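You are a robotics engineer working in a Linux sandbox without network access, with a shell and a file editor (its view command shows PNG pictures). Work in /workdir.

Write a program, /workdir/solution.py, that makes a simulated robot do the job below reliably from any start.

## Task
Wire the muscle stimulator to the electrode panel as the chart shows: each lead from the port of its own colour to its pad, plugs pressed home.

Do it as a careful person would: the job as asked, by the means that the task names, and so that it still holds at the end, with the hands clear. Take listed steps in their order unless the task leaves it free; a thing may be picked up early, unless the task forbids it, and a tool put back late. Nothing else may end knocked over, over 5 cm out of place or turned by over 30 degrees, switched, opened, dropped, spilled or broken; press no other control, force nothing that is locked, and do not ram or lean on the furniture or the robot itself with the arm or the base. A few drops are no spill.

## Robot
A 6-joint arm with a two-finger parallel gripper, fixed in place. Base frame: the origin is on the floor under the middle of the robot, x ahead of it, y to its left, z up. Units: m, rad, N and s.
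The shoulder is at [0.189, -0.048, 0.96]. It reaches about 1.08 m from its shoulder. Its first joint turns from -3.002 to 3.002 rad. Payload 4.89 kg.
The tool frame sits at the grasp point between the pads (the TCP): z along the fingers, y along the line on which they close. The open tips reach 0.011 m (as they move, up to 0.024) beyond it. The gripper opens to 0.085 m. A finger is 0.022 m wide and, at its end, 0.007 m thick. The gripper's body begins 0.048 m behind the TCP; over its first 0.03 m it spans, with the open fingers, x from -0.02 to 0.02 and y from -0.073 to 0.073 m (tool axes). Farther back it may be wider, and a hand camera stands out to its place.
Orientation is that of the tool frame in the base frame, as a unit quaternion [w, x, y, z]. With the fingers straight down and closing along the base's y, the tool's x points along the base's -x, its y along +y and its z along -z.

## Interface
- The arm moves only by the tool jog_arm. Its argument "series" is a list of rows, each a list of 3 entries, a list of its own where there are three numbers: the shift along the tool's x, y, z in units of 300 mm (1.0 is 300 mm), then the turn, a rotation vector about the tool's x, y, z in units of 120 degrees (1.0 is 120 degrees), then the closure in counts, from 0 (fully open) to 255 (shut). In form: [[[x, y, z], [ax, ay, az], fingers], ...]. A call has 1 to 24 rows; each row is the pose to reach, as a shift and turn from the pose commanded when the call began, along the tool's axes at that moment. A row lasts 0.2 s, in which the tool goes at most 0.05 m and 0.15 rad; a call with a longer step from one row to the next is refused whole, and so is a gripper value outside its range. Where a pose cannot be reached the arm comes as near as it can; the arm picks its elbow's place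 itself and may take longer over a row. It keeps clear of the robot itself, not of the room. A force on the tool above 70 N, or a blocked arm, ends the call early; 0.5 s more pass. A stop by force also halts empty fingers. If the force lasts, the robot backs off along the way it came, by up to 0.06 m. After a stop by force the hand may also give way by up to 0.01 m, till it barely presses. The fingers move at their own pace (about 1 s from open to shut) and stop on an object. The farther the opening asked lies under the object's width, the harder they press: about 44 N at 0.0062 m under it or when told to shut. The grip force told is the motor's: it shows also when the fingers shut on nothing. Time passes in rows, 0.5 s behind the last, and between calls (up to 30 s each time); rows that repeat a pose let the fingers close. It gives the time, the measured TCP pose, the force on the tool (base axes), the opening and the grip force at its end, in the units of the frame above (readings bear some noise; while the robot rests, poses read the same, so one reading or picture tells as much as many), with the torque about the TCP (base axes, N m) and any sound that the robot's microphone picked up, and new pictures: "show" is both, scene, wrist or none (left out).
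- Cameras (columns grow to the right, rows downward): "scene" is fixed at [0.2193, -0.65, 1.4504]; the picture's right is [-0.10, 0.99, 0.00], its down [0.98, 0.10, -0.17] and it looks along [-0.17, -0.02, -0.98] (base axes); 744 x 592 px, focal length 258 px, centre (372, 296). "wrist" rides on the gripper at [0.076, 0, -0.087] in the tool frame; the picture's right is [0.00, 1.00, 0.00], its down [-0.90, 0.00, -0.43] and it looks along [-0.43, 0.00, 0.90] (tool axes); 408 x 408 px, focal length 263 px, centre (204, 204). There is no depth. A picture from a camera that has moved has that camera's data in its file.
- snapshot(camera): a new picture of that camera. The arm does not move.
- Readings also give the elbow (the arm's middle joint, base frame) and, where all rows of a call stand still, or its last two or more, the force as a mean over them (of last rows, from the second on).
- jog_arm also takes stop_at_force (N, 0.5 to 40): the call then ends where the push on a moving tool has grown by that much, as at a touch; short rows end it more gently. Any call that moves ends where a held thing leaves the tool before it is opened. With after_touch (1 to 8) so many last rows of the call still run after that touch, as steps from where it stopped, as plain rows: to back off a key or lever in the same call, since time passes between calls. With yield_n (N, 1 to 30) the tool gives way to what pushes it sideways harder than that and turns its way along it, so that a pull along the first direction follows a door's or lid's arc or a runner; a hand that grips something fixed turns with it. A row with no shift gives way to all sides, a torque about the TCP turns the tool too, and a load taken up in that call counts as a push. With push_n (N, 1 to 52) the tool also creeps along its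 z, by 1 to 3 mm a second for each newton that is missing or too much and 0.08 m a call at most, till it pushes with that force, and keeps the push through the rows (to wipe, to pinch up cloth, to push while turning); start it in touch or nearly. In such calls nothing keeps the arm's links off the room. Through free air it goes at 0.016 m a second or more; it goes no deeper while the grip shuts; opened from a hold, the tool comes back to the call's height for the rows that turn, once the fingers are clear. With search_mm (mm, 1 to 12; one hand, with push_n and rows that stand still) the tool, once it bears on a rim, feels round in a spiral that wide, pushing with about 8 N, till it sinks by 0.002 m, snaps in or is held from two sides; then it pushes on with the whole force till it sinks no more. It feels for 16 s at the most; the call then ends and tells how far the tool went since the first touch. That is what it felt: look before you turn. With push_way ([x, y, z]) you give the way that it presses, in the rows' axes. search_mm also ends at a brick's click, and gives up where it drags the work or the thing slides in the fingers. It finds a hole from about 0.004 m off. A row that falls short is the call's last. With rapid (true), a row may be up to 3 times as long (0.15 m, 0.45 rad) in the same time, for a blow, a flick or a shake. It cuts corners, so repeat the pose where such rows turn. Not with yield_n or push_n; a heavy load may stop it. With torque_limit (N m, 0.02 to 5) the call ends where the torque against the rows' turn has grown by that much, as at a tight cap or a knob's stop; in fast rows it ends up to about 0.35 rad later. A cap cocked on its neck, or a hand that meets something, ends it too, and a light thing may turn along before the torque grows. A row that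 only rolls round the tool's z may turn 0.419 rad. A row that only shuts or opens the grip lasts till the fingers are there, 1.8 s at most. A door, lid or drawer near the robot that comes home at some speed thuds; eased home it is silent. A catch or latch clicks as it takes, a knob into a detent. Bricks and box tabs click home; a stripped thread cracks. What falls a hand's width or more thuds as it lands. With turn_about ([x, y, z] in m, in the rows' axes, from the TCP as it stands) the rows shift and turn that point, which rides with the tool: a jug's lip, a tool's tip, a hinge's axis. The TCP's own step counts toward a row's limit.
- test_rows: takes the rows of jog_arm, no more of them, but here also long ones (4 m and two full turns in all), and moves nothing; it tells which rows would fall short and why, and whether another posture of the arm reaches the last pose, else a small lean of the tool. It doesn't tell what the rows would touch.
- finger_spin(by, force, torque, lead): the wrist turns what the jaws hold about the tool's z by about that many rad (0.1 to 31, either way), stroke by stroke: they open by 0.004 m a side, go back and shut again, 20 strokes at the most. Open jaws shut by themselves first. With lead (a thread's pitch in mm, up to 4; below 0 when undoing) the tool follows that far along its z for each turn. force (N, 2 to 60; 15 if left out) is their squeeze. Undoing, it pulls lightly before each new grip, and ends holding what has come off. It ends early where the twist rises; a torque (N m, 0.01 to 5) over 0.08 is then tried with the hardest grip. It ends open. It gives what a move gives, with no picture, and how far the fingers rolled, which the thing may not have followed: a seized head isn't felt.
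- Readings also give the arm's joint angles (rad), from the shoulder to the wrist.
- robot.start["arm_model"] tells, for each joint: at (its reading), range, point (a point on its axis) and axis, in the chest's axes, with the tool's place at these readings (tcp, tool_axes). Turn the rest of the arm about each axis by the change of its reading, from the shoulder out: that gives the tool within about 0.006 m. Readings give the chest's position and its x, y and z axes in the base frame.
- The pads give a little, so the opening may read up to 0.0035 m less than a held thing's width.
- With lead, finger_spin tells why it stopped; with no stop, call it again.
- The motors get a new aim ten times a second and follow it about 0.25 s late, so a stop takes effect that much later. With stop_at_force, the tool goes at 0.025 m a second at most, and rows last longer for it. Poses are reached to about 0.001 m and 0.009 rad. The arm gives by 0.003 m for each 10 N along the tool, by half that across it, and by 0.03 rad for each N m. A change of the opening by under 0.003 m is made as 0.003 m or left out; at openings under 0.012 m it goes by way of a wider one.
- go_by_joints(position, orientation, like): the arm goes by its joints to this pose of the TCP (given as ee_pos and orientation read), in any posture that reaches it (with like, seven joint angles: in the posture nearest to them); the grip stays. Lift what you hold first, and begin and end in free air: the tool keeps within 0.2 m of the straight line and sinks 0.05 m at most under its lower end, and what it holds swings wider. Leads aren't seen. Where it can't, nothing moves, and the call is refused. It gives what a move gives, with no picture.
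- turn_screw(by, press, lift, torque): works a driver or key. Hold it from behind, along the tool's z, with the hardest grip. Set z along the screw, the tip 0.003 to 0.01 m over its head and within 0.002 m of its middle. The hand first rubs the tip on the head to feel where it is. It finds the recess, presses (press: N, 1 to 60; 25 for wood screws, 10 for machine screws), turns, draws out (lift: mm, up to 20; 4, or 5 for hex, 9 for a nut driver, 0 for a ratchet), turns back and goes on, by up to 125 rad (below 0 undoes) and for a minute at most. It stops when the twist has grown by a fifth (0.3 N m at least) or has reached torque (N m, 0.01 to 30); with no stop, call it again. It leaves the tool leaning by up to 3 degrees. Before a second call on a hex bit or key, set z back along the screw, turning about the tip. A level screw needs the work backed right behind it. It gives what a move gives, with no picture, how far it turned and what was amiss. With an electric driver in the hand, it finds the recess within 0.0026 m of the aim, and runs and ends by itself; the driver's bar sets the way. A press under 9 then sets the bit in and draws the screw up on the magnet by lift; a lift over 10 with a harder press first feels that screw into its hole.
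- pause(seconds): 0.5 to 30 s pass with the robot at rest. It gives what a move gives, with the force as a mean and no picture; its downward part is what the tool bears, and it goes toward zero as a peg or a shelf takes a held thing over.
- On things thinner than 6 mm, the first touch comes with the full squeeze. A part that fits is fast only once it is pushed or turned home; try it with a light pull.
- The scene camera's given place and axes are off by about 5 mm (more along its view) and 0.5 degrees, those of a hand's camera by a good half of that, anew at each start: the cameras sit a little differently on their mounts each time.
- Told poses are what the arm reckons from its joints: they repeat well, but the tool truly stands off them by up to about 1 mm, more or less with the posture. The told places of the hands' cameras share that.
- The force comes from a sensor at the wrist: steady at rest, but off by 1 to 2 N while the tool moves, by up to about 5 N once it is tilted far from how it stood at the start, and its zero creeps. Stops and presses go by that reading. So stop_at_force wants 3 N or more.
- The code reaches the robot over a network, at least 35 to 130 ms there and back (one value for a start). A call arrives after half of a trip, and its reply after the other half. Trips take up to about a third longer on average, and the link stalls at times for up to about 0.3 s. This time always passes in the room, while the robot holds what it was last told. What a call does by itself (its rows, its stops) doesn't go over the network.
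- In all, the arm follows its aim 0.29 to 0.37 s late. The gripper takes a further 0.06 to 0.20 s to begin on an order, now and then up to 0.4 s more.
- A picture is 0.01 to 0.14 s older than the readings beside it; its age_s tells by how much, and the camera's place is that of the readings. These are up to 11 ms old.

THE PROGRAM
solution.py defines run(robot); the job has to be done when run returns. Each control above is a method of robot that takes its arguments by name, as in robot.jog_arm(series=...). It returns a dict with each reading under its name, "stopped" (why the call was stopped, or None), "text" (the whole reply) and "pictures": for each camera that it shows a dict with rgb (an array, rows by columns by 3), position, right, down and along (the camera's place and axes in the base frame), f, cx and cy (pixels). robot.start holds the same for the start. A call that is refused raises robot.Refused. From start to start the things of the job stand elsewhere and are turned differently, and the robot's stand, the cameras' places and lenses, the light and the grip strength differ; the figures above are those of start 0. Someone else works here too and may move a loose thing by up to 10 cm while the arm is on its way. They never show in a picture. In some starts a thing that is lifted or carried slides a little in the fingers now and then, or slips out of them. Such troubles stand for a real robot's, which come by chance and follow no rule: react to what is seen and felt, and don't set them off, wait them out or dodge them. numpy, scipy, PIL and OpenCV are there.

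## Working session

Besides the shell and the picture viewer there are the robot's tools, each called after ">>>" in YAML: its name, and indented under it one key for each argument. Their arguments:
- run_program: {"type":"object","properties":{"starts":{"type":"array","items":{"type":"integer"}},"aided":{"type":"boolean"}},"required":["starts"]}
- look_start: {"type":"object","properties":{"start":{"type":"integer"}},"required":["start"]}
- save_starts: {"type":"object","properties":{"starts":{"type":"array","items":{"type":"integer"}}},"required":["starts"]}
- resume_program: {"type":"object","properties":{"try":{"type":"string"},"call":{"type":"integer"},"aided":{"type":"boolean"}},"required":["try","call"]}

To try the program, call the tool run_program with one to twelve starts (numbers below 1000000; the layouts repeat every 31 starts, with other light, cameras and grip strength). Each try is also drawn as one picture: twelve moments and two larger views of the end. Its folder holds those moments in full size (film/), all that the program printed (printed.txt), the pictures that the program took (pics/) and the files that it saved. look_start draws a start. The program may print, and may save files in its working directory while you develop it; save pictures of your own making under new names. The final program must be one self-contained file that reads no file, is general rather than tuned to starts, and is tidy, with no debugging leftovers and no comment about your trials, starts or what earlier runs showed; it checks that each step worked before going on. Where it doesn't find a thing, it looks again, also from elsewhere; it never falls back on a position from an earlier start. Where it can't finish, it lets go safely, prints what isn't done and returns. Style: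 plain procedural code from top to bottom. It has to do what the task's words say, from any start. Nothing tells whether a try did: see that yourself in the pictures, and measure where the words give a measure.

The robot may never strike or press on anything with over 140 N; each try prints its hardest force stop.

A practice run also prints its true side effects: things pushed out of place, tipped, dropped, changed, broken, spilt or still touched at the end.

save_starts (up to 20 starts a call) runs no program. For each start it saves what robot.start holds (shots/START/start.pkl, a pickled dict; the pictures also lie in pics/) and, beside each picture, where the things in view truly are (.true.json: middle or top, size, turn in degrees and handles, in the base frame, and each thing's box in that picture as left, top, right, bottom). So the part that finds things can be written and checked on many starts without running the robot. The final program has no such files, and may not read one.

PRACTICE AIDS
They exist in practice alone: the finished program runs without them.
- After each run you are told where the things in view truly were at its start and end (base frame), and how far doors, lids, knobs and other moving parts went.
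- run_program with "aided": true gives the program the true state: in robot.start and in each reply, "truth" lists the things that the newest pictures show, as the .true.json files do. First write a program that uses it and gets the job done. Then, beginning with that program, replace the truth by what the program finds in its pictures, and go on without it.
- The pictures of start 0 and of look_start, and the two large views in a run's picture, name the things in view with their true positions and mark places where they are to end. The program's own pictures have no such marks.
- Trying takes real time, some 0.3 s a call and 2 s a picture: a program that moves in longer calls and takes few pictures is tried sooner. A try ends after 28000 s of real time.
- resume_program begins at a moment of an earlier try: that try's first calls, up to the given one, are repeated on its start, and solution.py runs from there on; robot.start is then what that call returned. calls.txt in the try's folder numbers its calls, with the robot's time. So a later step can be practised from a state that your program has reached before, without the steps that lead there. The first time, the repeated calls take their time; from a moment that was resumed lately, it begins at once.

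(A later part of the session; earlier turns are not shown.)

View /workdir/runs/058_start305/film.png

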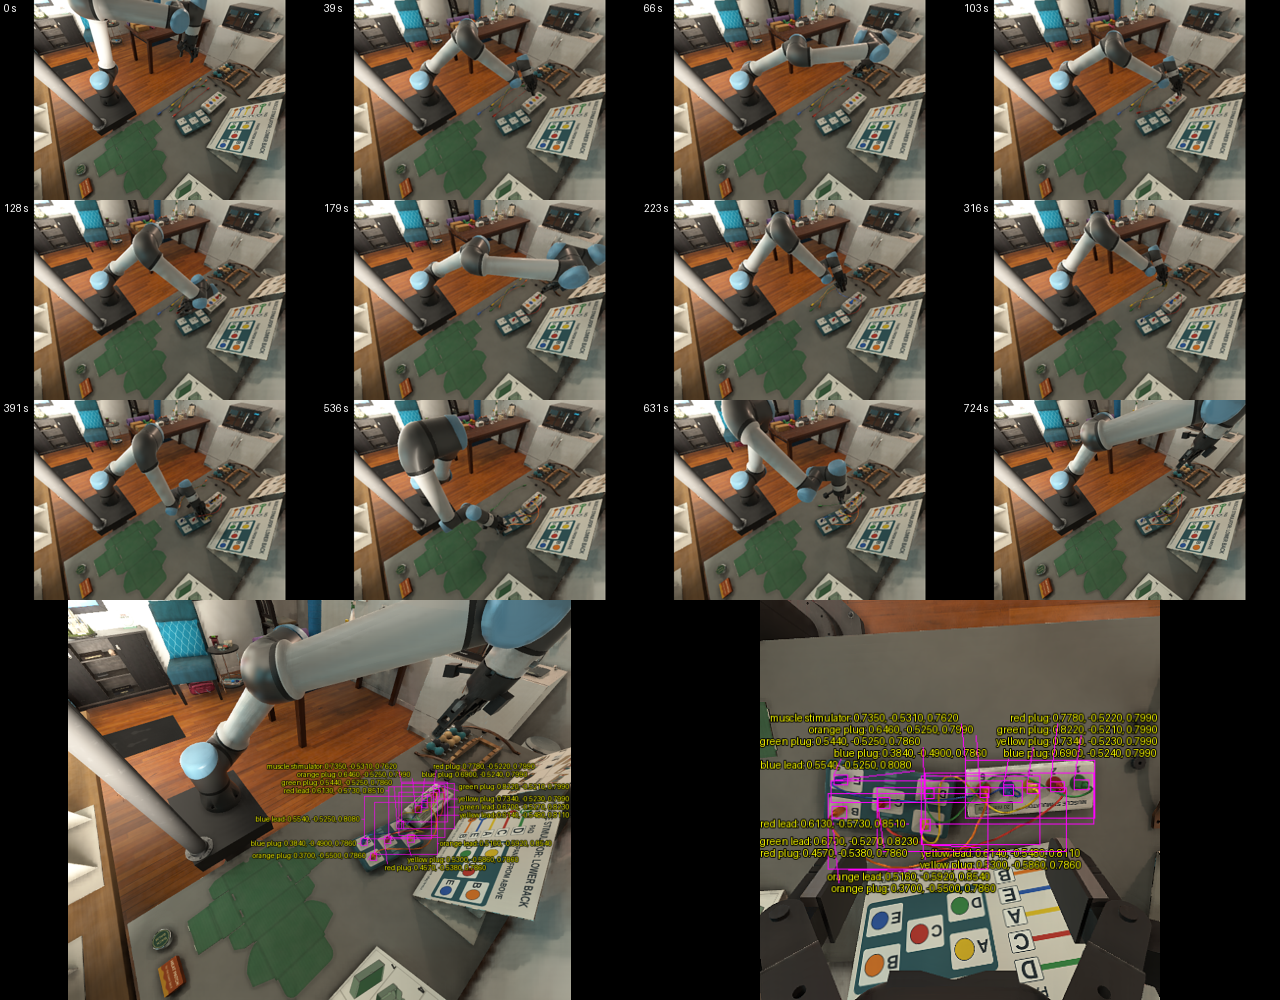

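>>> run_program:
  starts: [312,313,314,315,316,317,318,319,320,321,322,323]
  aided: false

```text
start 312: the program ran to its end; ended at 693 s after 411 calls; force stops 0; side effects: none; picture: runs/059_start312/film.png
truly, at the start (base frame, m): blue lead middle [0.266, -0.501, 0.743]; blue plug middle [0.262, -0.269, 0.747], turned -67.0 degrees; yellow lead middle [0.322, -0.483, 0.743]; yellow plug middle [0.325, -0.251, 0.747], turned -111.0 degrees; green lead middle [0.428, -0.441, 0.744]; green plug middle [0.446, -0.21, 0.747], turned 163.0 degrees; orange lead middle [0.426, -0.565, 0.743]; orange plug middle [0.445, -0.335, 0.747], turned -86.0 degrees; red lead middle [0.417, -0.495, 0.743]; red plug middle [0.397, -0.265, 0.747], turned -178.0 degrees; black thumb nut middle [0.495, -0.143, 0.747], turned 90.0 degrees; curved keeper rail middle [0.455, -0.09, 0.765], turned 0.0 degrees; black thumb nut middle [0.415, -0.143, 0.747], turned 90.0 degrees; muscle stimulator middle [0.558, -0.372, 0.762], turned -88.0 degrees; teal roller middle [0.335, -0.01, 0.768], turned -90.0 degrees; black roller middle [0.335, 0.046, 0.768], turned -90.0 degrees
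truly, at the end (base frame, m): blue lead middle [0.572, -0.6, 0.84]; blue plug middle [0.552, -0.416, 0.799], turned 1.0 degrees; blue plug middle [0.52, -0.744, 0.786], turned -179.0 degrees; yellow lead middle [0.628, -0.482, 0.827]; yellow plug middle [0.55, -0.372, 0.799], turned 3.0 degrees; yellow plug middle [0.561, -0.573, 0.786], turned -179.0 degrees; green lead middle [0.574, -0.445, 0.848]; green plug middle [0.547, -0.284, 0.799], turned 1.0 degrees; green plug middle [0.5, -0.581, 0.786], turned 179.0 degrees; orange lead middle [0.539, -0.603, 0.816]; orange plug middle [0.554, -0.46, 0.799], turned 1.0 degrees; orange plug middle [0.581, -0.736, 0.786], turned 147.0 degrees; red lead middle [0.59, -0.497, 0.845]; red plug middle [0.549, -0.328, 0.799], turned 1.0 degrees; red plug middle [0.541, -0.658, 0.786], turned 170.0 degrees; muscle stimulator middle [0.558, -0.372, 0.762], turned -88.0 degrees
truly, parts that move: green mailer left inner wall turns from 90 (shut) to 0 (open) degrees: 0 at the start, 0 to 0 on the way, 0 at the end; green mailer left lid wing turns from 90 (shut) to 0 (open) degrees: 0 at the start, 0 to 0 on the way, 0 at the end; green mailer left back ear turns from 90 (shut) to 0 (open) degrees: 0 at the start, 0 to 0 on the way, 0 at the end; green mailer left outer wall turns from 90 (shut) to 0 (open) degrees: -0 at the start, -0 to -0 on the way, -0 at the end; green mailer left front ear turns from 90 (shut) to 0 (open) degrees: -0 at the start, -0 to -0 on the way, -0 at the end; green mailer left wall top turns from 90 (shut) to 0 (open) degrees: 0 at the start, 0 to 0 on the way, 0 at the end
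chart: port 1 to pad D, port 2 to pad C, port 3 to pad A, port 4 to pad E, port 5 to pad B

start 313: the program ran to its end; ended at 756 s after 443 calls; force stops 0; side effects: none; picture: runs/059_start313/film.png
truly, at the start (base frame, m): blue lead middle [0.569, -0.296, 0.743]; blue plug middle [0.8, -0.298, 0.747], turned -158.0 degrees; blue plug middle [0.337, -0.293, 0.747], turned 158.0 degrees; yellow lead middle [0.587, -0.404, 0.743]; yellow plug middle [0.819, -0.407, 0.747], turned 159.0 degrees; yellow plug middle [0.355, -0.4, 0.747], turned 177.0 degrees; green lead middle [0.708, -0.342, 0.743]; green plug middle [0.94, -0.347, 0.747], turned -151.0 degrees; green plug middle [0.477, -0.338, 0.747], turned 166.0 degrees; orange lead middle [0.64, -0.361, 0.743]; orange plug middle [0.872, -0.368, 0.747], turned 158.0 degrees; orange plug middle [0.408, -0.354, 0.747], turned 176.0 degrees; red lead middle [0.65, -0.425, 0.743]; red plug middle [0.882, -0.425, 0.747], turned 175.0 degrees; red plug middle [0.418, -0.425, 0.747], turned 166.0 degrees
truly, at the end (base frame, m): blue lead middle [0.579, -0.552, 0.854]; blue plug middle [0.75, -0.508, 0.799], turned -85.0 degrees; blue plug middle [0.43, -0.525, 0.786], turned 7.0 degrees; yellow lead middle [0.701, -0.612, 0.855]; yellow plug middle [0.794, -0.503, 0.799], turned -86.0 degrees; yellow plug middle [0.595, -0.587, 0.786], turned 107.0 degrees; green lead middle [0.725, -0.518, 0.821]; green plug middle [0.881, -0.494, 0.799], turned -85.0 degrees; green plug middle [0.594, -0.525, 0.786], turned 94.0 degrees; orange lead middle [0.574, -0.608, 0.841]; orange plug middle [0.707, -0.513, 0.8], turned -84.0 degrees; orange plug middle [0.431, -0.587, 0.787],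 turned 95.0 degrees; red lead middle [0.675, -0.566, 0.854]; red plug middle [0.838, -0.498, 0.799], turned -85.0 degrees; red plug middle [0.512, -0.556, 0.786], turned 82.0 degrees; back electrode panel middle [0.517, -0.556, 0.756], turned -180.0 degrees
truly, parts that move: green mailer left inner wall turns from 90 (shut) to 0 (open) degrees: 0 at the start, 0 to 0 on the way, 0 at the end
chart: port 1 to pad D, port 2 to pad C, port 3 to pad A, port 4 to pad E, port 5 to pad B

start 314: the program ran to its end; ended at 675 s after 415 calls; force stops 0; side effects: none; picture: runs/059_start314/film.png
truly, at the start (base frame, m): blue lead middle [0.552, -0.38, 0.743]; blue plug middle [0.784, -0.37, 0.747], turned -156.0 degrees; blue plug middle [0.321, -0.39, 0.747], turned 161.0 degrees; yellow lead middle [0.621, -0.441, 0.743]; yellow plug middle [0.853, -0.456, 0.747], turned 177.0 degrees; yellow plug middle [0.39, -0.428, 0.747], turned 178.0 degrees; green lead middle [0.549, -0.458, 0.743]; green plug middle [0.781, -0.46, 0.747], turned -164.0 degrees; green plug middle [0.317, -0.458, 0.747], turned 158.0 degrees; orange lead middle [0.55, -0.49, 0.743]; orange plug middle [0.782, -0.49, 0.747], turned 164.0 degrees; orange plug middle [0.318, -0.49, 0.747], turned -179.0 degrees; red lead middle [0.55, -0.525, 0.743]; red plug middle [0.782, -0.525, 0.747], turned 175.0 degrees; red plug middle [0.318, -0.525, 0.747], turned 166.0 degrees; green mailer left inner wall middle [0.164, -0.491, 0.741], turned to 0.0 degrees (shut 90.0, open 0.0)
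truly, at the end (base frame, m): blue lead middle [0.474, -0.638, 0.857]; blue plug middle [0.65, -0.628, 0.799], turned -103.0 degrees; blue plug middle [0.323, -0.58, 0.786], turned 78.0 degrees; yellow lead middle [0.569, -0.716, 0.847]; yellow plug middle [0.689, -0.649, 0.8], turned -102.0 degrees; yellow plug middle [0.487, -0.642, 0.787], turned 89.0 degrees; green lead middle [0.614, -0.631, 0.839]; green plug middle [0.767, -0.691, 0.799], turned -104.0 degrees; green plug middle [0.487, -0.58, 0.786], turned -12.0 degrees; orange lead middle [0.465, -0.679, 0.847]; orange plug middle [0.612, -0.608, 0.799], turned -102.0 degrees; orange plug middle [0.323, -0.642, 0.786], turned 78.0 degrees; red lead middle [0.552, -0.677, 0.851]; red plug middle [0.728, -0.67, 0.799], turned -103.0 degrees; red plug middle [0.405, -0.61, 0.786], turned -11.0 degrees; back electrode panel middle [0.41, -0.61, 0.756], turned 180.0 degrees
truly, parts that move: green mailer left inner wall turns from 90 (shut) to 0 (open) degrees: 0 at the start, 0 to 0 on the way, 0 at the end
chart: port 1 to pad D, port 2 to pad C, port 3 to pad A, port 4 to pad E, port 5 to pad B

start 315: the program ran to its end; ended at 664 s after 402 calls; force stops 0; side effects: none; picture: runs/059_start315/film.png
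truly, at the start (base frame, m): blue lead middle [0.682, -0.367, 0.744]; blue plug middle [0.909, -0.412, 0.747], turned -172.0 degrees; blue plug middle [0.455, -0.324, 0.747], turned 149.0 degrees; yellow lead middle [0.535, -0.38, 0.744]; yellow plug middle [0.766, -0.373, 0.747], turned -162.0 degrees; yellow plug middle [0.304, -0.371, 0.747], turned 105.0 degrees; green lead middle [0.677, -0.371, 0.743]; green plug middle [0.905, -0.331, 0.747], turned -165.0 degrees; green plug middle [0.45, -0.409, 0.747], turned -162.0 degrees; orange lead middle [0.608, -0.417, 0.743]; orange plug middle [0.839, -0.41, 0.747], turned 30.0 degrees; orange plug middle [0.376, -0.427, 0.747], turned 23.0 degrees; red lead middle [0.643, -0.458, 0.743]; red plug middle [0.874, -0.451, 0.747], turned 174.0 degrees; red plug middle [0.411, -0.466, 0.747], turned 166.0 degrees
truly, at the end (base frame, m): blue lead middle [0.526, -0.593, 0.856]; blue plug middle [0.7, -0.581, 0.799], turned -96.0 degrees; blue plug middle [0.373, -0.535, 0.786], turned 85.0 degrees; yellow lead middle [0.612, -0.579, 0.805]; yellow plug middle [0.743, -0.588, 0.799], turned -96.0 degrees; yellow plug middle [0.535, -0.602, 0.786], turned 18.0 degrees; green lead middle [0.67, -0.579, 0.837]; green plug middle [0.83, -0.603, 0.799], turned -96.0 degrees; green plug middle [0.537, -0.54, 0.786], turned 85.0 degrees; orange lead middle [0.511, -0.639, 0.855]; orange plug middle [0.656, -0.574, 0.799], turned -96.0 degrees; orange plug middle [0.371, -0.597, 0.786], turned 84.0 degrees; red lead middle [0.61, -0.619, 0.852]; red plug middle [0.786, -0.596, 0.799], turned -96.0 degrees; red plug middle [0.454, -0.568, 0.786], turned 73.0 degrees; back electrode panel middle [0.459, -0.568, 0.756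], turned 178.0 degrees
truly, parts that move: green mailer left inner wall turns from 90 (shut) to 0 (open) degrees: 0 at the start, 0 to 0 on the way, 0 at the end
chart: port 1 to pad D, port 2 to pad C, port 3 to pad A, port 4 to pad E, port 5 to pad B

start 316: the program ran to its end; ended at 737 s after 432 calls; force stops 0; side effects: none; picture: runs/059_start316/film.png
truly, at the start (base frame, m): blue lead middle [0.663, -0.422, 0.743]; blue plug middle [0.893, -0.449, 0.747], turned -161.0 degrees; blue plug middle [0.433, -0.393, 0.747], turned 173.0 degrees; yellow lead middle [0.528, -0.403, 0.743]; yellow plug middle [0.76, -0.399, 0.747], turned 147.0 degrees; yellow plug middle [0.297, -0.407, 0.747], turned 172.0 degrees; green lead middle [0.574, -0.443, 0.744]; green plug middle [0.804, -0.414, 0.747], turned -119.0 degrees; green plug middle [0.343, -0.457, 0.747], turned -3.0 degrees; orange lead middle [0.564, -0.479, 0.743]; orange plug middle [0.796, -0.47, 0.747], turned 162.0 degrees; orange plug middle [0.332, -0.489, 0.747], turned -180.0 degrees; red lead middle [0.499, -0.523, 0.743]; red plug middle [0.73, -0.528, 0.747], turned 171.0 degrees; red plug middle [0.267, -0.518, 0.747], turned 163.0 degrees
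truly, at the end (base frame, m): blue lead middle [0.494, -0.663, 0.843]; blue plug middle [0.648, -0.606, 0.799], turned -84.0 degrees; blue plug middle [0.33, -0.622, 0.786], turned 96.0 degrees; yellow lead middle [0.559, -0.62, 0.809]; yellow plug middle [0.692, -0.602, 0.799], turned -85.0 degrees; yellow plug middle [0.496, -0.677, 0.786], turned 129.0 degrees; green lead middle [0.624, -0.62, 0.822]; green plug middle [0.779, -0.592, 0.799], turned -85.0 degrees; green plug middle [0.493, -0.615, 0.786], turned 94.0 degrees; orange lead middle [0.477, -0.703, 0.846]; orange plug middle [0.604, -0.611, 0.799], turned -85.0 degrees; orange plug middle [0.332, -0.684, 0.786], turned 96.0 degrees; red lead middle [0.569, -0.663, 0.846]; red plug middle [0.736, -0.597, 0.799], turned -85.0 degrees; red plug middle [0.413, -0.649, 0.786], turned 96.0 degrees; muscle stimulator middle [0.693, -0.61, 0.762], turned -174.0 degrees
truly, parts that move: green mailer left inner wall turns from 90 (shut) to 0 (open) degrees: 0 at the start, 0 to 0 on the way, 0 at the end
chart: port 1 to pad D, port 2 to pad C, port 3 to pad A, port 4 to pad E, port 5 to pad B

start 317: the program ran to its end; ended at 704 s after 413 calls; force stops 0; side effects: none; picture: runs/059_start317/film.png
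truly, at the start (base frame, m): blue lead middle [0.677, -0.338, 0.743]; blue plug middle [0.908, -0.361, 0.747], turned 157.0 degrees; blue plug middle [0.447, -0.316, 0.747], turned -175.0 degrees; yellow lead middle [0.583, -0.343, 0.743]; yellow plug middle [0.812, -0.38, 0.747], turned 74.0 degrees; yellow plug middle [0.353, -0.318, 0.747], turned 170.0 degrees; green lead middle [0.6, -0.405, 0.743]; green plug middle [0.832, -0.405, 0.747], turned -150.0 degrees; green plug middle [0.368, -0.405, 0.747], turned 172.0 degrees; orange lead middle [0.617, -0.437, 0.743]; orange plug middle [0.849, -0.439, 0.747], turned 160.0 degrees; orange plug middle [0.385, -0.435, 0.747], turned 178.0 degrees; red lead middle [0.613, -0.478, 0.743]; red plug middle [0.845, -0.475, 0.747], turned 172.0 degrees; red plug middle [0.381, -0.48, 0.747], turned 164.0 degrees; green mailer left inner wall middle [0.214, -0.441, 0.741], turned to 0.0 degrees (shut 90.0, open 0.0)
truly, at the end (base frame, m): blue lead middle [0.518, -0.623, 0.856]; blue plug middle [0.692, -0.616, 0.799], turned -76.0 degrees; blue plug middle [0.361, -0.564, 0.786], turned 93.0 degrees; yellow lead middle [0.614, -0.595, 0.806]; yellow plug middle [0.736, -0.611, 0.799], turned -88.0 degrees; yellow plug middle [0.532, -0.603, 0.786], turned 93.0 degrees; green lead middle [0.659, -0.618, 0.853]; green plug middle [0.823, -0.601, 0.799], turned -88.0 degrees; green plug middle [0.523, -0.541, 0.786], turned 93.0 degrees; orange lead middle [0.503, -0.678, 0.854]; orange plug middle [0.648, -0.621, 0.799], turned -87.0 degrees; orange plug middle [0.37, -0.625, 0.786], turned 93.0 degrees; red lead middle [0.604, -0.632, 0.854]; red plug middle [0.779, -0.606, 0.799], turned -88.0 degrees; red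 plug middle [0.446, -0.583, 0.786], turned 94.0 degrees; back electrode panel middle [0.451, -0.583, 0.756], turned -172.0 degrees
truly, parts that move: green mailer left inner wall turns from 90 (shut) to 0 (open) degrees: 0 at the start, 0 to 0 on the way, 0 at the end
chart: port 1 to pad D, port 2 to pad C, port 3 to pad A, port 4 to pad E, port 5 to pad B

start 318: the program ran to its end; ended at 797 s after 472 calls; force stops 0; side effects: none; picture: runs/059_start318/film.png
truly, at the start (base frame, m): blue lead middle [0.679, -0.326, 0.743]; blue plug middle [0.911, -0.316, 0.747], turned -155.0 degrees; blue plug middle [0.448, -0.336, 0.747], turned 161.0 degrees; yellow lead middle [0.575, -0.289, 0.743]; yellow plug middle [0.806, -0.304, 0.747], turned 156.0 degrees; yellow plug middle [0.344, -0.273, 0.747], turned 174.0 degrees; green lead middle [0.583, -0.358, 0.743]; green plug middle [0.815, -0.358, 0.747], turned -150.0 degrees; green plug middle [0.351, -0.358, 0.747], turned 167.0 degrees; orange lead middle [0.658, -0.376, 0.743]; orange plug middle [0.89, -0.381, 0.747], turned 159.0 degrees; orange plug middle [0.427, -0.371, 0.747], turned 177.0 degrees; red lead middle [0.673, -0.437, 0.743]; red plug middle [0.904, -0.464, 0.747], turned 165.0 degrees; red plug middle [0.443, -0.409, 0.747], turned 157.0 degrees
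truly, at the end (base frame, m): blue lead middle [0.525, -0.569, 0.854]; blue plug middle [0.69, -0.532, 0.799], turned -83.0 degrees; blue plug middle [0.367, -0.526, 0.786], turned 97.0 degrees; yellow lead middle [0.612, -0.527, 0.805]; yellow plug middle [0.733, -0.525, 0.799], turned -84.0 degrees; yellow plug middle [0.539, -0.559, 0.786], turned 97.0 degrees; green lead middle [0.667, -0.559, 0.85]; green plug middle [0.82, -0.511, 0.799], turned -84.0 degrees; green plug middle [0.528, -0.498, 0.786], turned 97.0 degrees; orange lead middle [0.525, -0.566, 0.802]; orange plug middle [0.647, -0.539, 0.799], turned -84.0 degrees; orange plug middle [0.377, -0.587, 0.786], turned -174.0 degrees; red lead middle [0.611, -0.571, 0.852]; red plug middle [0.777, -0.518, 0.799], turned -84.0 degrees; red plug middle [0.453, -0.542, 0.786], turned 86.0 degrees; muscle stimulator middle [0.735, -0.533, 0.762], turned -171.0 degrees
truly, parts that move: green mailer left inner wall turns from 90 (shut) to 0 (open) degrees: 0 at the start, 0 to 0 on the way, 0 at the end
chart: port 1 to pad D, port 2 to pad C, port 3 to pad A, port 4 to pad E, port 5 to pad B

start 319: the program ran to its end; ended at 743 s after 435 calls; force stops 0; side effects: none; picture: runs/059_start319/film.png
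truly, at the start (base frame, m): blue lead middle [0.567, -0.355, 0.743]; blue plug middle [0.799, -0.363, 0.747], turned -160.0 degrees; blue plug middle [0.336, -0.347, 0.747], turned 157.0 degrees; yellow lead middle [0.43, -0.376, 0.743]; yellow plug middle [0.662, -0.379, 0.747], turned 159.0 degrees; yellow plug middle [0.199, -0.372, 0.747], turned 177.0 degrees; green lead middle [0.594, -0.437, 0.743]; green plug middle [0.822, -0.41, 0.747], turned -145.0 degrees; green plug middle [0.367, -0.455, 0.747], turned -118.0 degrees; orange lead middle [0.51, -0.452, 0.744]; orange plug middle [0.735, -0.432, 0.747], turned 121.0 degrees; orange plug middle [0.28, -0.445, 0.747], turned -143.0 degrees; red lead middle [0.5, -0.475, 0.743]; red plug middle [0.732, -0.475, 0.747], turned 149.0 degrees; red plug middle [0.268, -0.475, 0.747], turned 157.0 degrees; green mailer left lid wing middle [0.025, -0.616, 0.741], turned to 0.0 degrees (shut 90.0, open 0.0)
truly, at the end (base frame, m): blue lead middle [0.43, -0.587, 0.856]; blue plug middle [0.594, -0.551, 0.799], turned -89.0 degrees; blue plug middle [0.28, -0.537, 0.786], turned 91.0 degrees; yellow lead middle [0.516, -0.567, 0.806]; yellow plug middle [0.638, -0.547, 0.799], turned -89.0 degrees; yellow plug middle [0.438, -0.612, 0.786], turned 137.0 degrees; green lead middle [0.578, -0.604, 0.851]; green plug middle [0.725, -0.54, 0.8], turned -89.0 degrees; green plug middle [0.443, -0.551, 0.787], turned 92.0 degrees; orange lead middle [0.417, -0.633, 0.851]; orange plug middle [0.55, -0.555, 0.799], turned -88.0 degrees; orange plug middle [0.274, -0.599, 0.786], turned 91.0 degrees; red lead middle [0.517, -0.602, 0.852]; red plug middle [0.682, -0.544, 0.799], turned -89.0 degrees; red plug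 middle [0.359, -0.575, 0.786], turned 81.0 degrees; muscle stimulator middle [0.639, -0.555, 0.762], turned -175.0 degrees
truly, parts that move: green mailer left lid wing turns from 90 (shut) to 0 (open) degrees: 0 at the start, 0 to 0 on the way, 0 at the end; green mailer left back ear turns from 90 (shut) to 0 (open) degrees: 0 at the start, 0 to 0 on the way, 0 at the end
chart: port 1 to pad D, port 2 to pad C, port 3 to pad A, port 4 to pad E, port 5 to pad B

start 320: the program ran to its end; ended at 729 s after 449 calls; force stops 0; side effects: none; picture: runs/059_start320/film.png
truly, at the start (base frame, m): blue lead middle [0.544, -0.285, 0.743]; blue plug middle [0.776, -0.284, 0.747], turned -158.0 degrees; blue plug middle [0.313, -0.285, 0.747], turned 159.0 degrees; yellow lead middle [0.683, -0.328, 0.743]; yellow plug middle [0.914, -0.325, 0.747], turned 161.0 degrees; yellow plug middle [0.451, -0.332, 0.747], turned 179.0 degrees; green lead middle [0.611, -0.359, 0.743]; green plug middle [0.843, -0.361, 0.747], turned -150.0 degrees; green plug middle [0.379, -0.358, 0.747], turned 167.0 degrees; orange lead middle [0.677, -0.436, 0.744]; orange plug middle [0.902, -0.488, 0.747], turned 172.0 degrees; orange plug middle [0.449, -0.402, 0.747], turned 160.0 degrees; red lead middle [0.601, -0.413, 0.743]; red plug middle [0.819, -0.426, 0.747], turned -158.0 degrees; red plug middle [0.382, -0.427, 0.747], turned -133.0 degrees
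truly, at the end (base frame, m): blue lead middle [0.519, -0.526, 0.866]; blue plug middle [0.693, -0.503, 0.799], turned -92.0 degrees; blue plug middle [0.369, -0.489, 0.786], turned 87.0 degrees; yellow lead middle [0.633, -0.599, 0.864]; yellow plug middle [0.736, -0.507, 0.799], turned -92.0 degrees; yellow plug middle [0.528, -0.563, 0.786], turned 99.0 degrees; green lead middle [0.667, -0.51, 0.822]; green plug middle [0.824, -0.514, 0.799], turned -93.0 degrees; green plug middle [0.532, -0.502, 0.786], turned 87.0 degrees; orange lead middle [0.511, -0.576, 0.862]; orange plug middle [0.649, -0.5, 0.799], turned -92.0 degrees; orange plug middle [0.364, -0.551, 0.786], turned 89.0 degrees; red lead middle [0.606, -0.523, 0.855]; red plug middle [0.78, -0.511, 0.799], turned -93.0 degrees; red plug middle [0.448, -0.526, 0.786], turned 86.0 degrees; wiring chart middle [0.602, -0.731, 0.873], turned 177.0 degrees
truly, parts that move: green mailer left inner wall turns from 90 (shut) to 0 (open) degrees: 0 at the start, 0 to 0 on the way, 0 at the end
chart: port 1 to pad D, port 2 to pad C, port 3 to pad A, port 4 to pad E, port 5 to pad B

start 321: the program ran to its end; ended at 718 s after 420 calls; force stops 0; side effects: none; picture: runs/059_start321/film.png
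truly, at the start (base frame, m): blue lead middle [0.576, -0.27, 0.743]; blue plug middle [0.808, -0.262, 0.747], turned -156.0 degrees; blue plug middle [0.344, -0.277, 0.747], turned 160.0 degrees; yellow lead middle [0.544, -0.316, 0.743]; yellow plug middle [0.776, -0.321, 0.747], turned 159.0 degrees; yellow plug middle [0.312, -0.31, 0.747], turned 177.0 degrees; green lead middle [0.552, -0.352, 0.743]; green plug middle [0.784, -0.357, 0.747], turned -152.0 degrees; green plug middle [0.321, -0.348, 0.747], turned 167.0 degrees; orange lead middle [0.468, -0.406, 0.744]; orange plug middle [0.691, -0.377, 0.747], turned -120.0 degrees; orange plug middle [0.245, -0.453, 0.747], turned -131.0 degrees; red lead middle [0.583, -0.42, 0.743]; red plug middle [0.815, -0.42, 0.747], turned 178.0 degrees; red plug middle [0.352, -0.418, 0.747], turned 131.0 degrees
truly, at the end (base frame, m): blue lead middle [0.479, -0.55, 0.856]; blue plug middle [0.653, -0.54, 0.799], turned -101.0 degrees; blue plug middle [0.333, -0.487, 0.786], turned 78.0 degrees; yellow lead middle [0.572, -0.621, 0.849]; yellow plug middle [0.693, -0.558, 0.799], turned -101.0 degrees; yellow plug middle [0.497, -0.549, 0.786], turned 88.0 degrees; green lead middle [0.616, -0.538, 0.842]; green plug middle [0.774, -0.593, 0.799], turned -101.0 degrees; green plug middle [0.497, -0.486, 0.786], turned -11.0 degrees; orange lead middle [0.47, -0.593, 0.846]; orange plug middle [0.612, -0.523, 0.799], turned -102.0 degrees; orange plug middle [0.334, -0.549, 0.786], turned 79.0 degrees; red lead middle [0.557, -0.582, 0.853]; red plug middle [0.733, -0.576, 0.799], turned -102.0 degrees; red plug middle [0.415, -0.518, 0.786], turned -10.0 degrees; muscle stimulator middle [0.69, -0.565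, 0.762], turned 156.0 degrees
truly, parts that move: green mailer left inner wall turns from 90 (shut) to 0 (open) degrees: 0 at the start, 0 to 0 on the way, 0 at the end
chart: port 1 to pad D, port 2 to pad C, port 3 to pad A, port 4 to pad E, port 5 to pad B

start 322: the program ran to its end; ended at 708 s after 420 calls; force stops 0; side effects: none; picture: runs/059_start322/film.png
truly, at the start (base frame, m): blue lead middle [0.549, -0.319, 0.743]; blue plug middle [0.781, -0.318, 0.747], turned -158.0 degrees; blue plug middle [0.318, -0.32, 0.747], turned 159.0 degrees; yellow lead middle [0.433, -0.39, 0.744]; yellow plug middle [0.643, -0.469, 0.748], turned -127.0 degrees; yellow plug middle [0.204, -0.371, 0.747], turned 90.0 degrees; green lead middle [0.526, -0.386, 0.743]; green plug middle [0.757, -0.379, 0.747], turned -169.0 degrees; green plug middle [0.294, -0.393, 0.747], turned 170.0 degrees; orange lead middle [0.49, -0.436, 0.743]; orange plug middle [0.722, -0.438, 0.747], turned 158.0 degrees; orange plug middle [0.258, -0.434, 0.747], turned 177.0 degrees; red lead middle [0.569, -0.482, 0.743]; red plug middle [0.8, -0.497, 0.747], turned 179.0 degrees; red plug middle [0.337, -0.467, 0.747], turned 160.0 degrees; back electrode panel middle [0.344, -0.595, 0.756], turned -176.0 degrees
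truly, at the end (base frame, m): blue lead middle [0.416, -0.598, 0.855]; blue plug middle [0.584, -0.552, 0.799], turned -85.0 degrees; blue plug middle [0.255, -0.57, 0.786], turned 95.0 degrees; yellow lead middle [0.504, -0.58, 0.804]; yellow plug middle [0.628, -0.548, 0.799], turned -80.0 degrees; yellow plug middle [0.422, -0.621, 0.786], turned 96.0 degrees; green lead middle [0.558, -0.558, 0.823]; green plug middle [0.716, -0.541, 0.799], turned -85.0 degrees; green plug middle [0.418, -0.559, 0.786], turned 95.0 degrees; orange lead middle [0.399, -0.624, 0.815]; orange plug middle [0.54, -0.555, 0.799], turned -84.0 degrees; orange plug middle [0.259, -0.632, 0.786], turned 95.0 degrees; red lead middle [0.507, -0.606, 0.852]; red plug middle [0.672, -0.545, 0.799], turned -85.0 degrees; red plug middle [0.339, -0.595, 0.786], turned 94.0 degrees; muscle stimulator middle [0.629, -0.556, 0.762], turned -175.0 degrees
truly, parts that move: green mailer left inner wall turns from 90 (shut) to 0 (open) degrees: 0 at the start, 0 to 0 on the way, 0 at the end
chart: port 1 to pad D, port 2 to pad C, port 3 to pad A, port 4 to pad E, port 5 to pad B

start 323: the program ran to its end; ended at 642 s after 394 calls; force stops 0; side effects: none; picture: runs/059_start323/film.png
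truly, at the start (base frame, m): blue lead middle [0.567, -0.263, 0.743]; blue plug middle [0.799, -0.262, 0.747], turned -158.0 degrees; blue plug middle [0.336, -0.265, 0.747], turned 159.0 degrees; yellow lead middle [0.63, -0.365, 0.743]; yellow plug middle [0.862, -0.358, 0.747], turned 162.0 degrees; yellow plug middle [0.398, -0.371, 0.747], turned 180.0 degrees; green lead middle [0.517, -0.346, 0.743]; green plug middle [0.749, -0.344, 0.747], turned -150.0 degrees; green plug middle [0.285, -0.349, 0.747], turned 168.0 degrees; orange lead middle [0.484, -0.398, 0.743]; orange plug middle [0.715, -0.391, 0.747], turned 162.0 degrees; orange plug middle [0.252, -0.405, 0.747], turned 180.0 degrees; red lead middle [0.59, -0.416, 0.743]; red plug middle [0.821, -0.397, 0.747], turned 177.0 degrees; red plug middle [0.36, -0.435, 0.747], turned 168.0 degrees
truly, at the end (base frame, m): blue lead middle [0.476, -0.576, 0.86]; blue plug middle [0.651, -0.561, 0.799], turned -83.0 degrees; blue plug middle [0.322, -0.527, 0.786], turned 97.0 degrees; yellow lead middle [0.57, -0.571, 0.824]; yellow plug middle [0.693, -0.547, 0.799], turned -84.0 degrees; yellow plug middle [0.488, -0.581, 0.786], turned 97.0 degrees; green lead middle [0.623, -0.573, 0.852]; green plug middle [0.776, -0.519, 0.799], turned -84.0 degrees; green plug middle [0.485, -0.519, 0.786], turned 98.0 degrees; orange lead middle [0.46, -0.635, 0.858]; orange plug middle [0.609, -0.575, 0.799], turned -83.0 degrees; orange plug middle [0.325, -0.589, 0.786], turned 97.0 degrees; red lead middle [0.567, -0.583, 0.853]; red plug middle [0.734, -0.533, 0.799], turned -84.0 degrees; red plug middle [0.405, -0.554, 0.786], turned 98.0 degrees; wiring chart middle [0.545, -0.773, 0.873], turned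 176.0 degrees
truly, parts that move: green mailer left inner wall turns from 90 (shut) to 0 (open) degrees: 0 at the start, 0 to 0 on the way, 0 at the end
chart: port 1 to pad D, port 2 to pad C, port 3 to pad A, port 4 to pad E, port 5 to pad B
```

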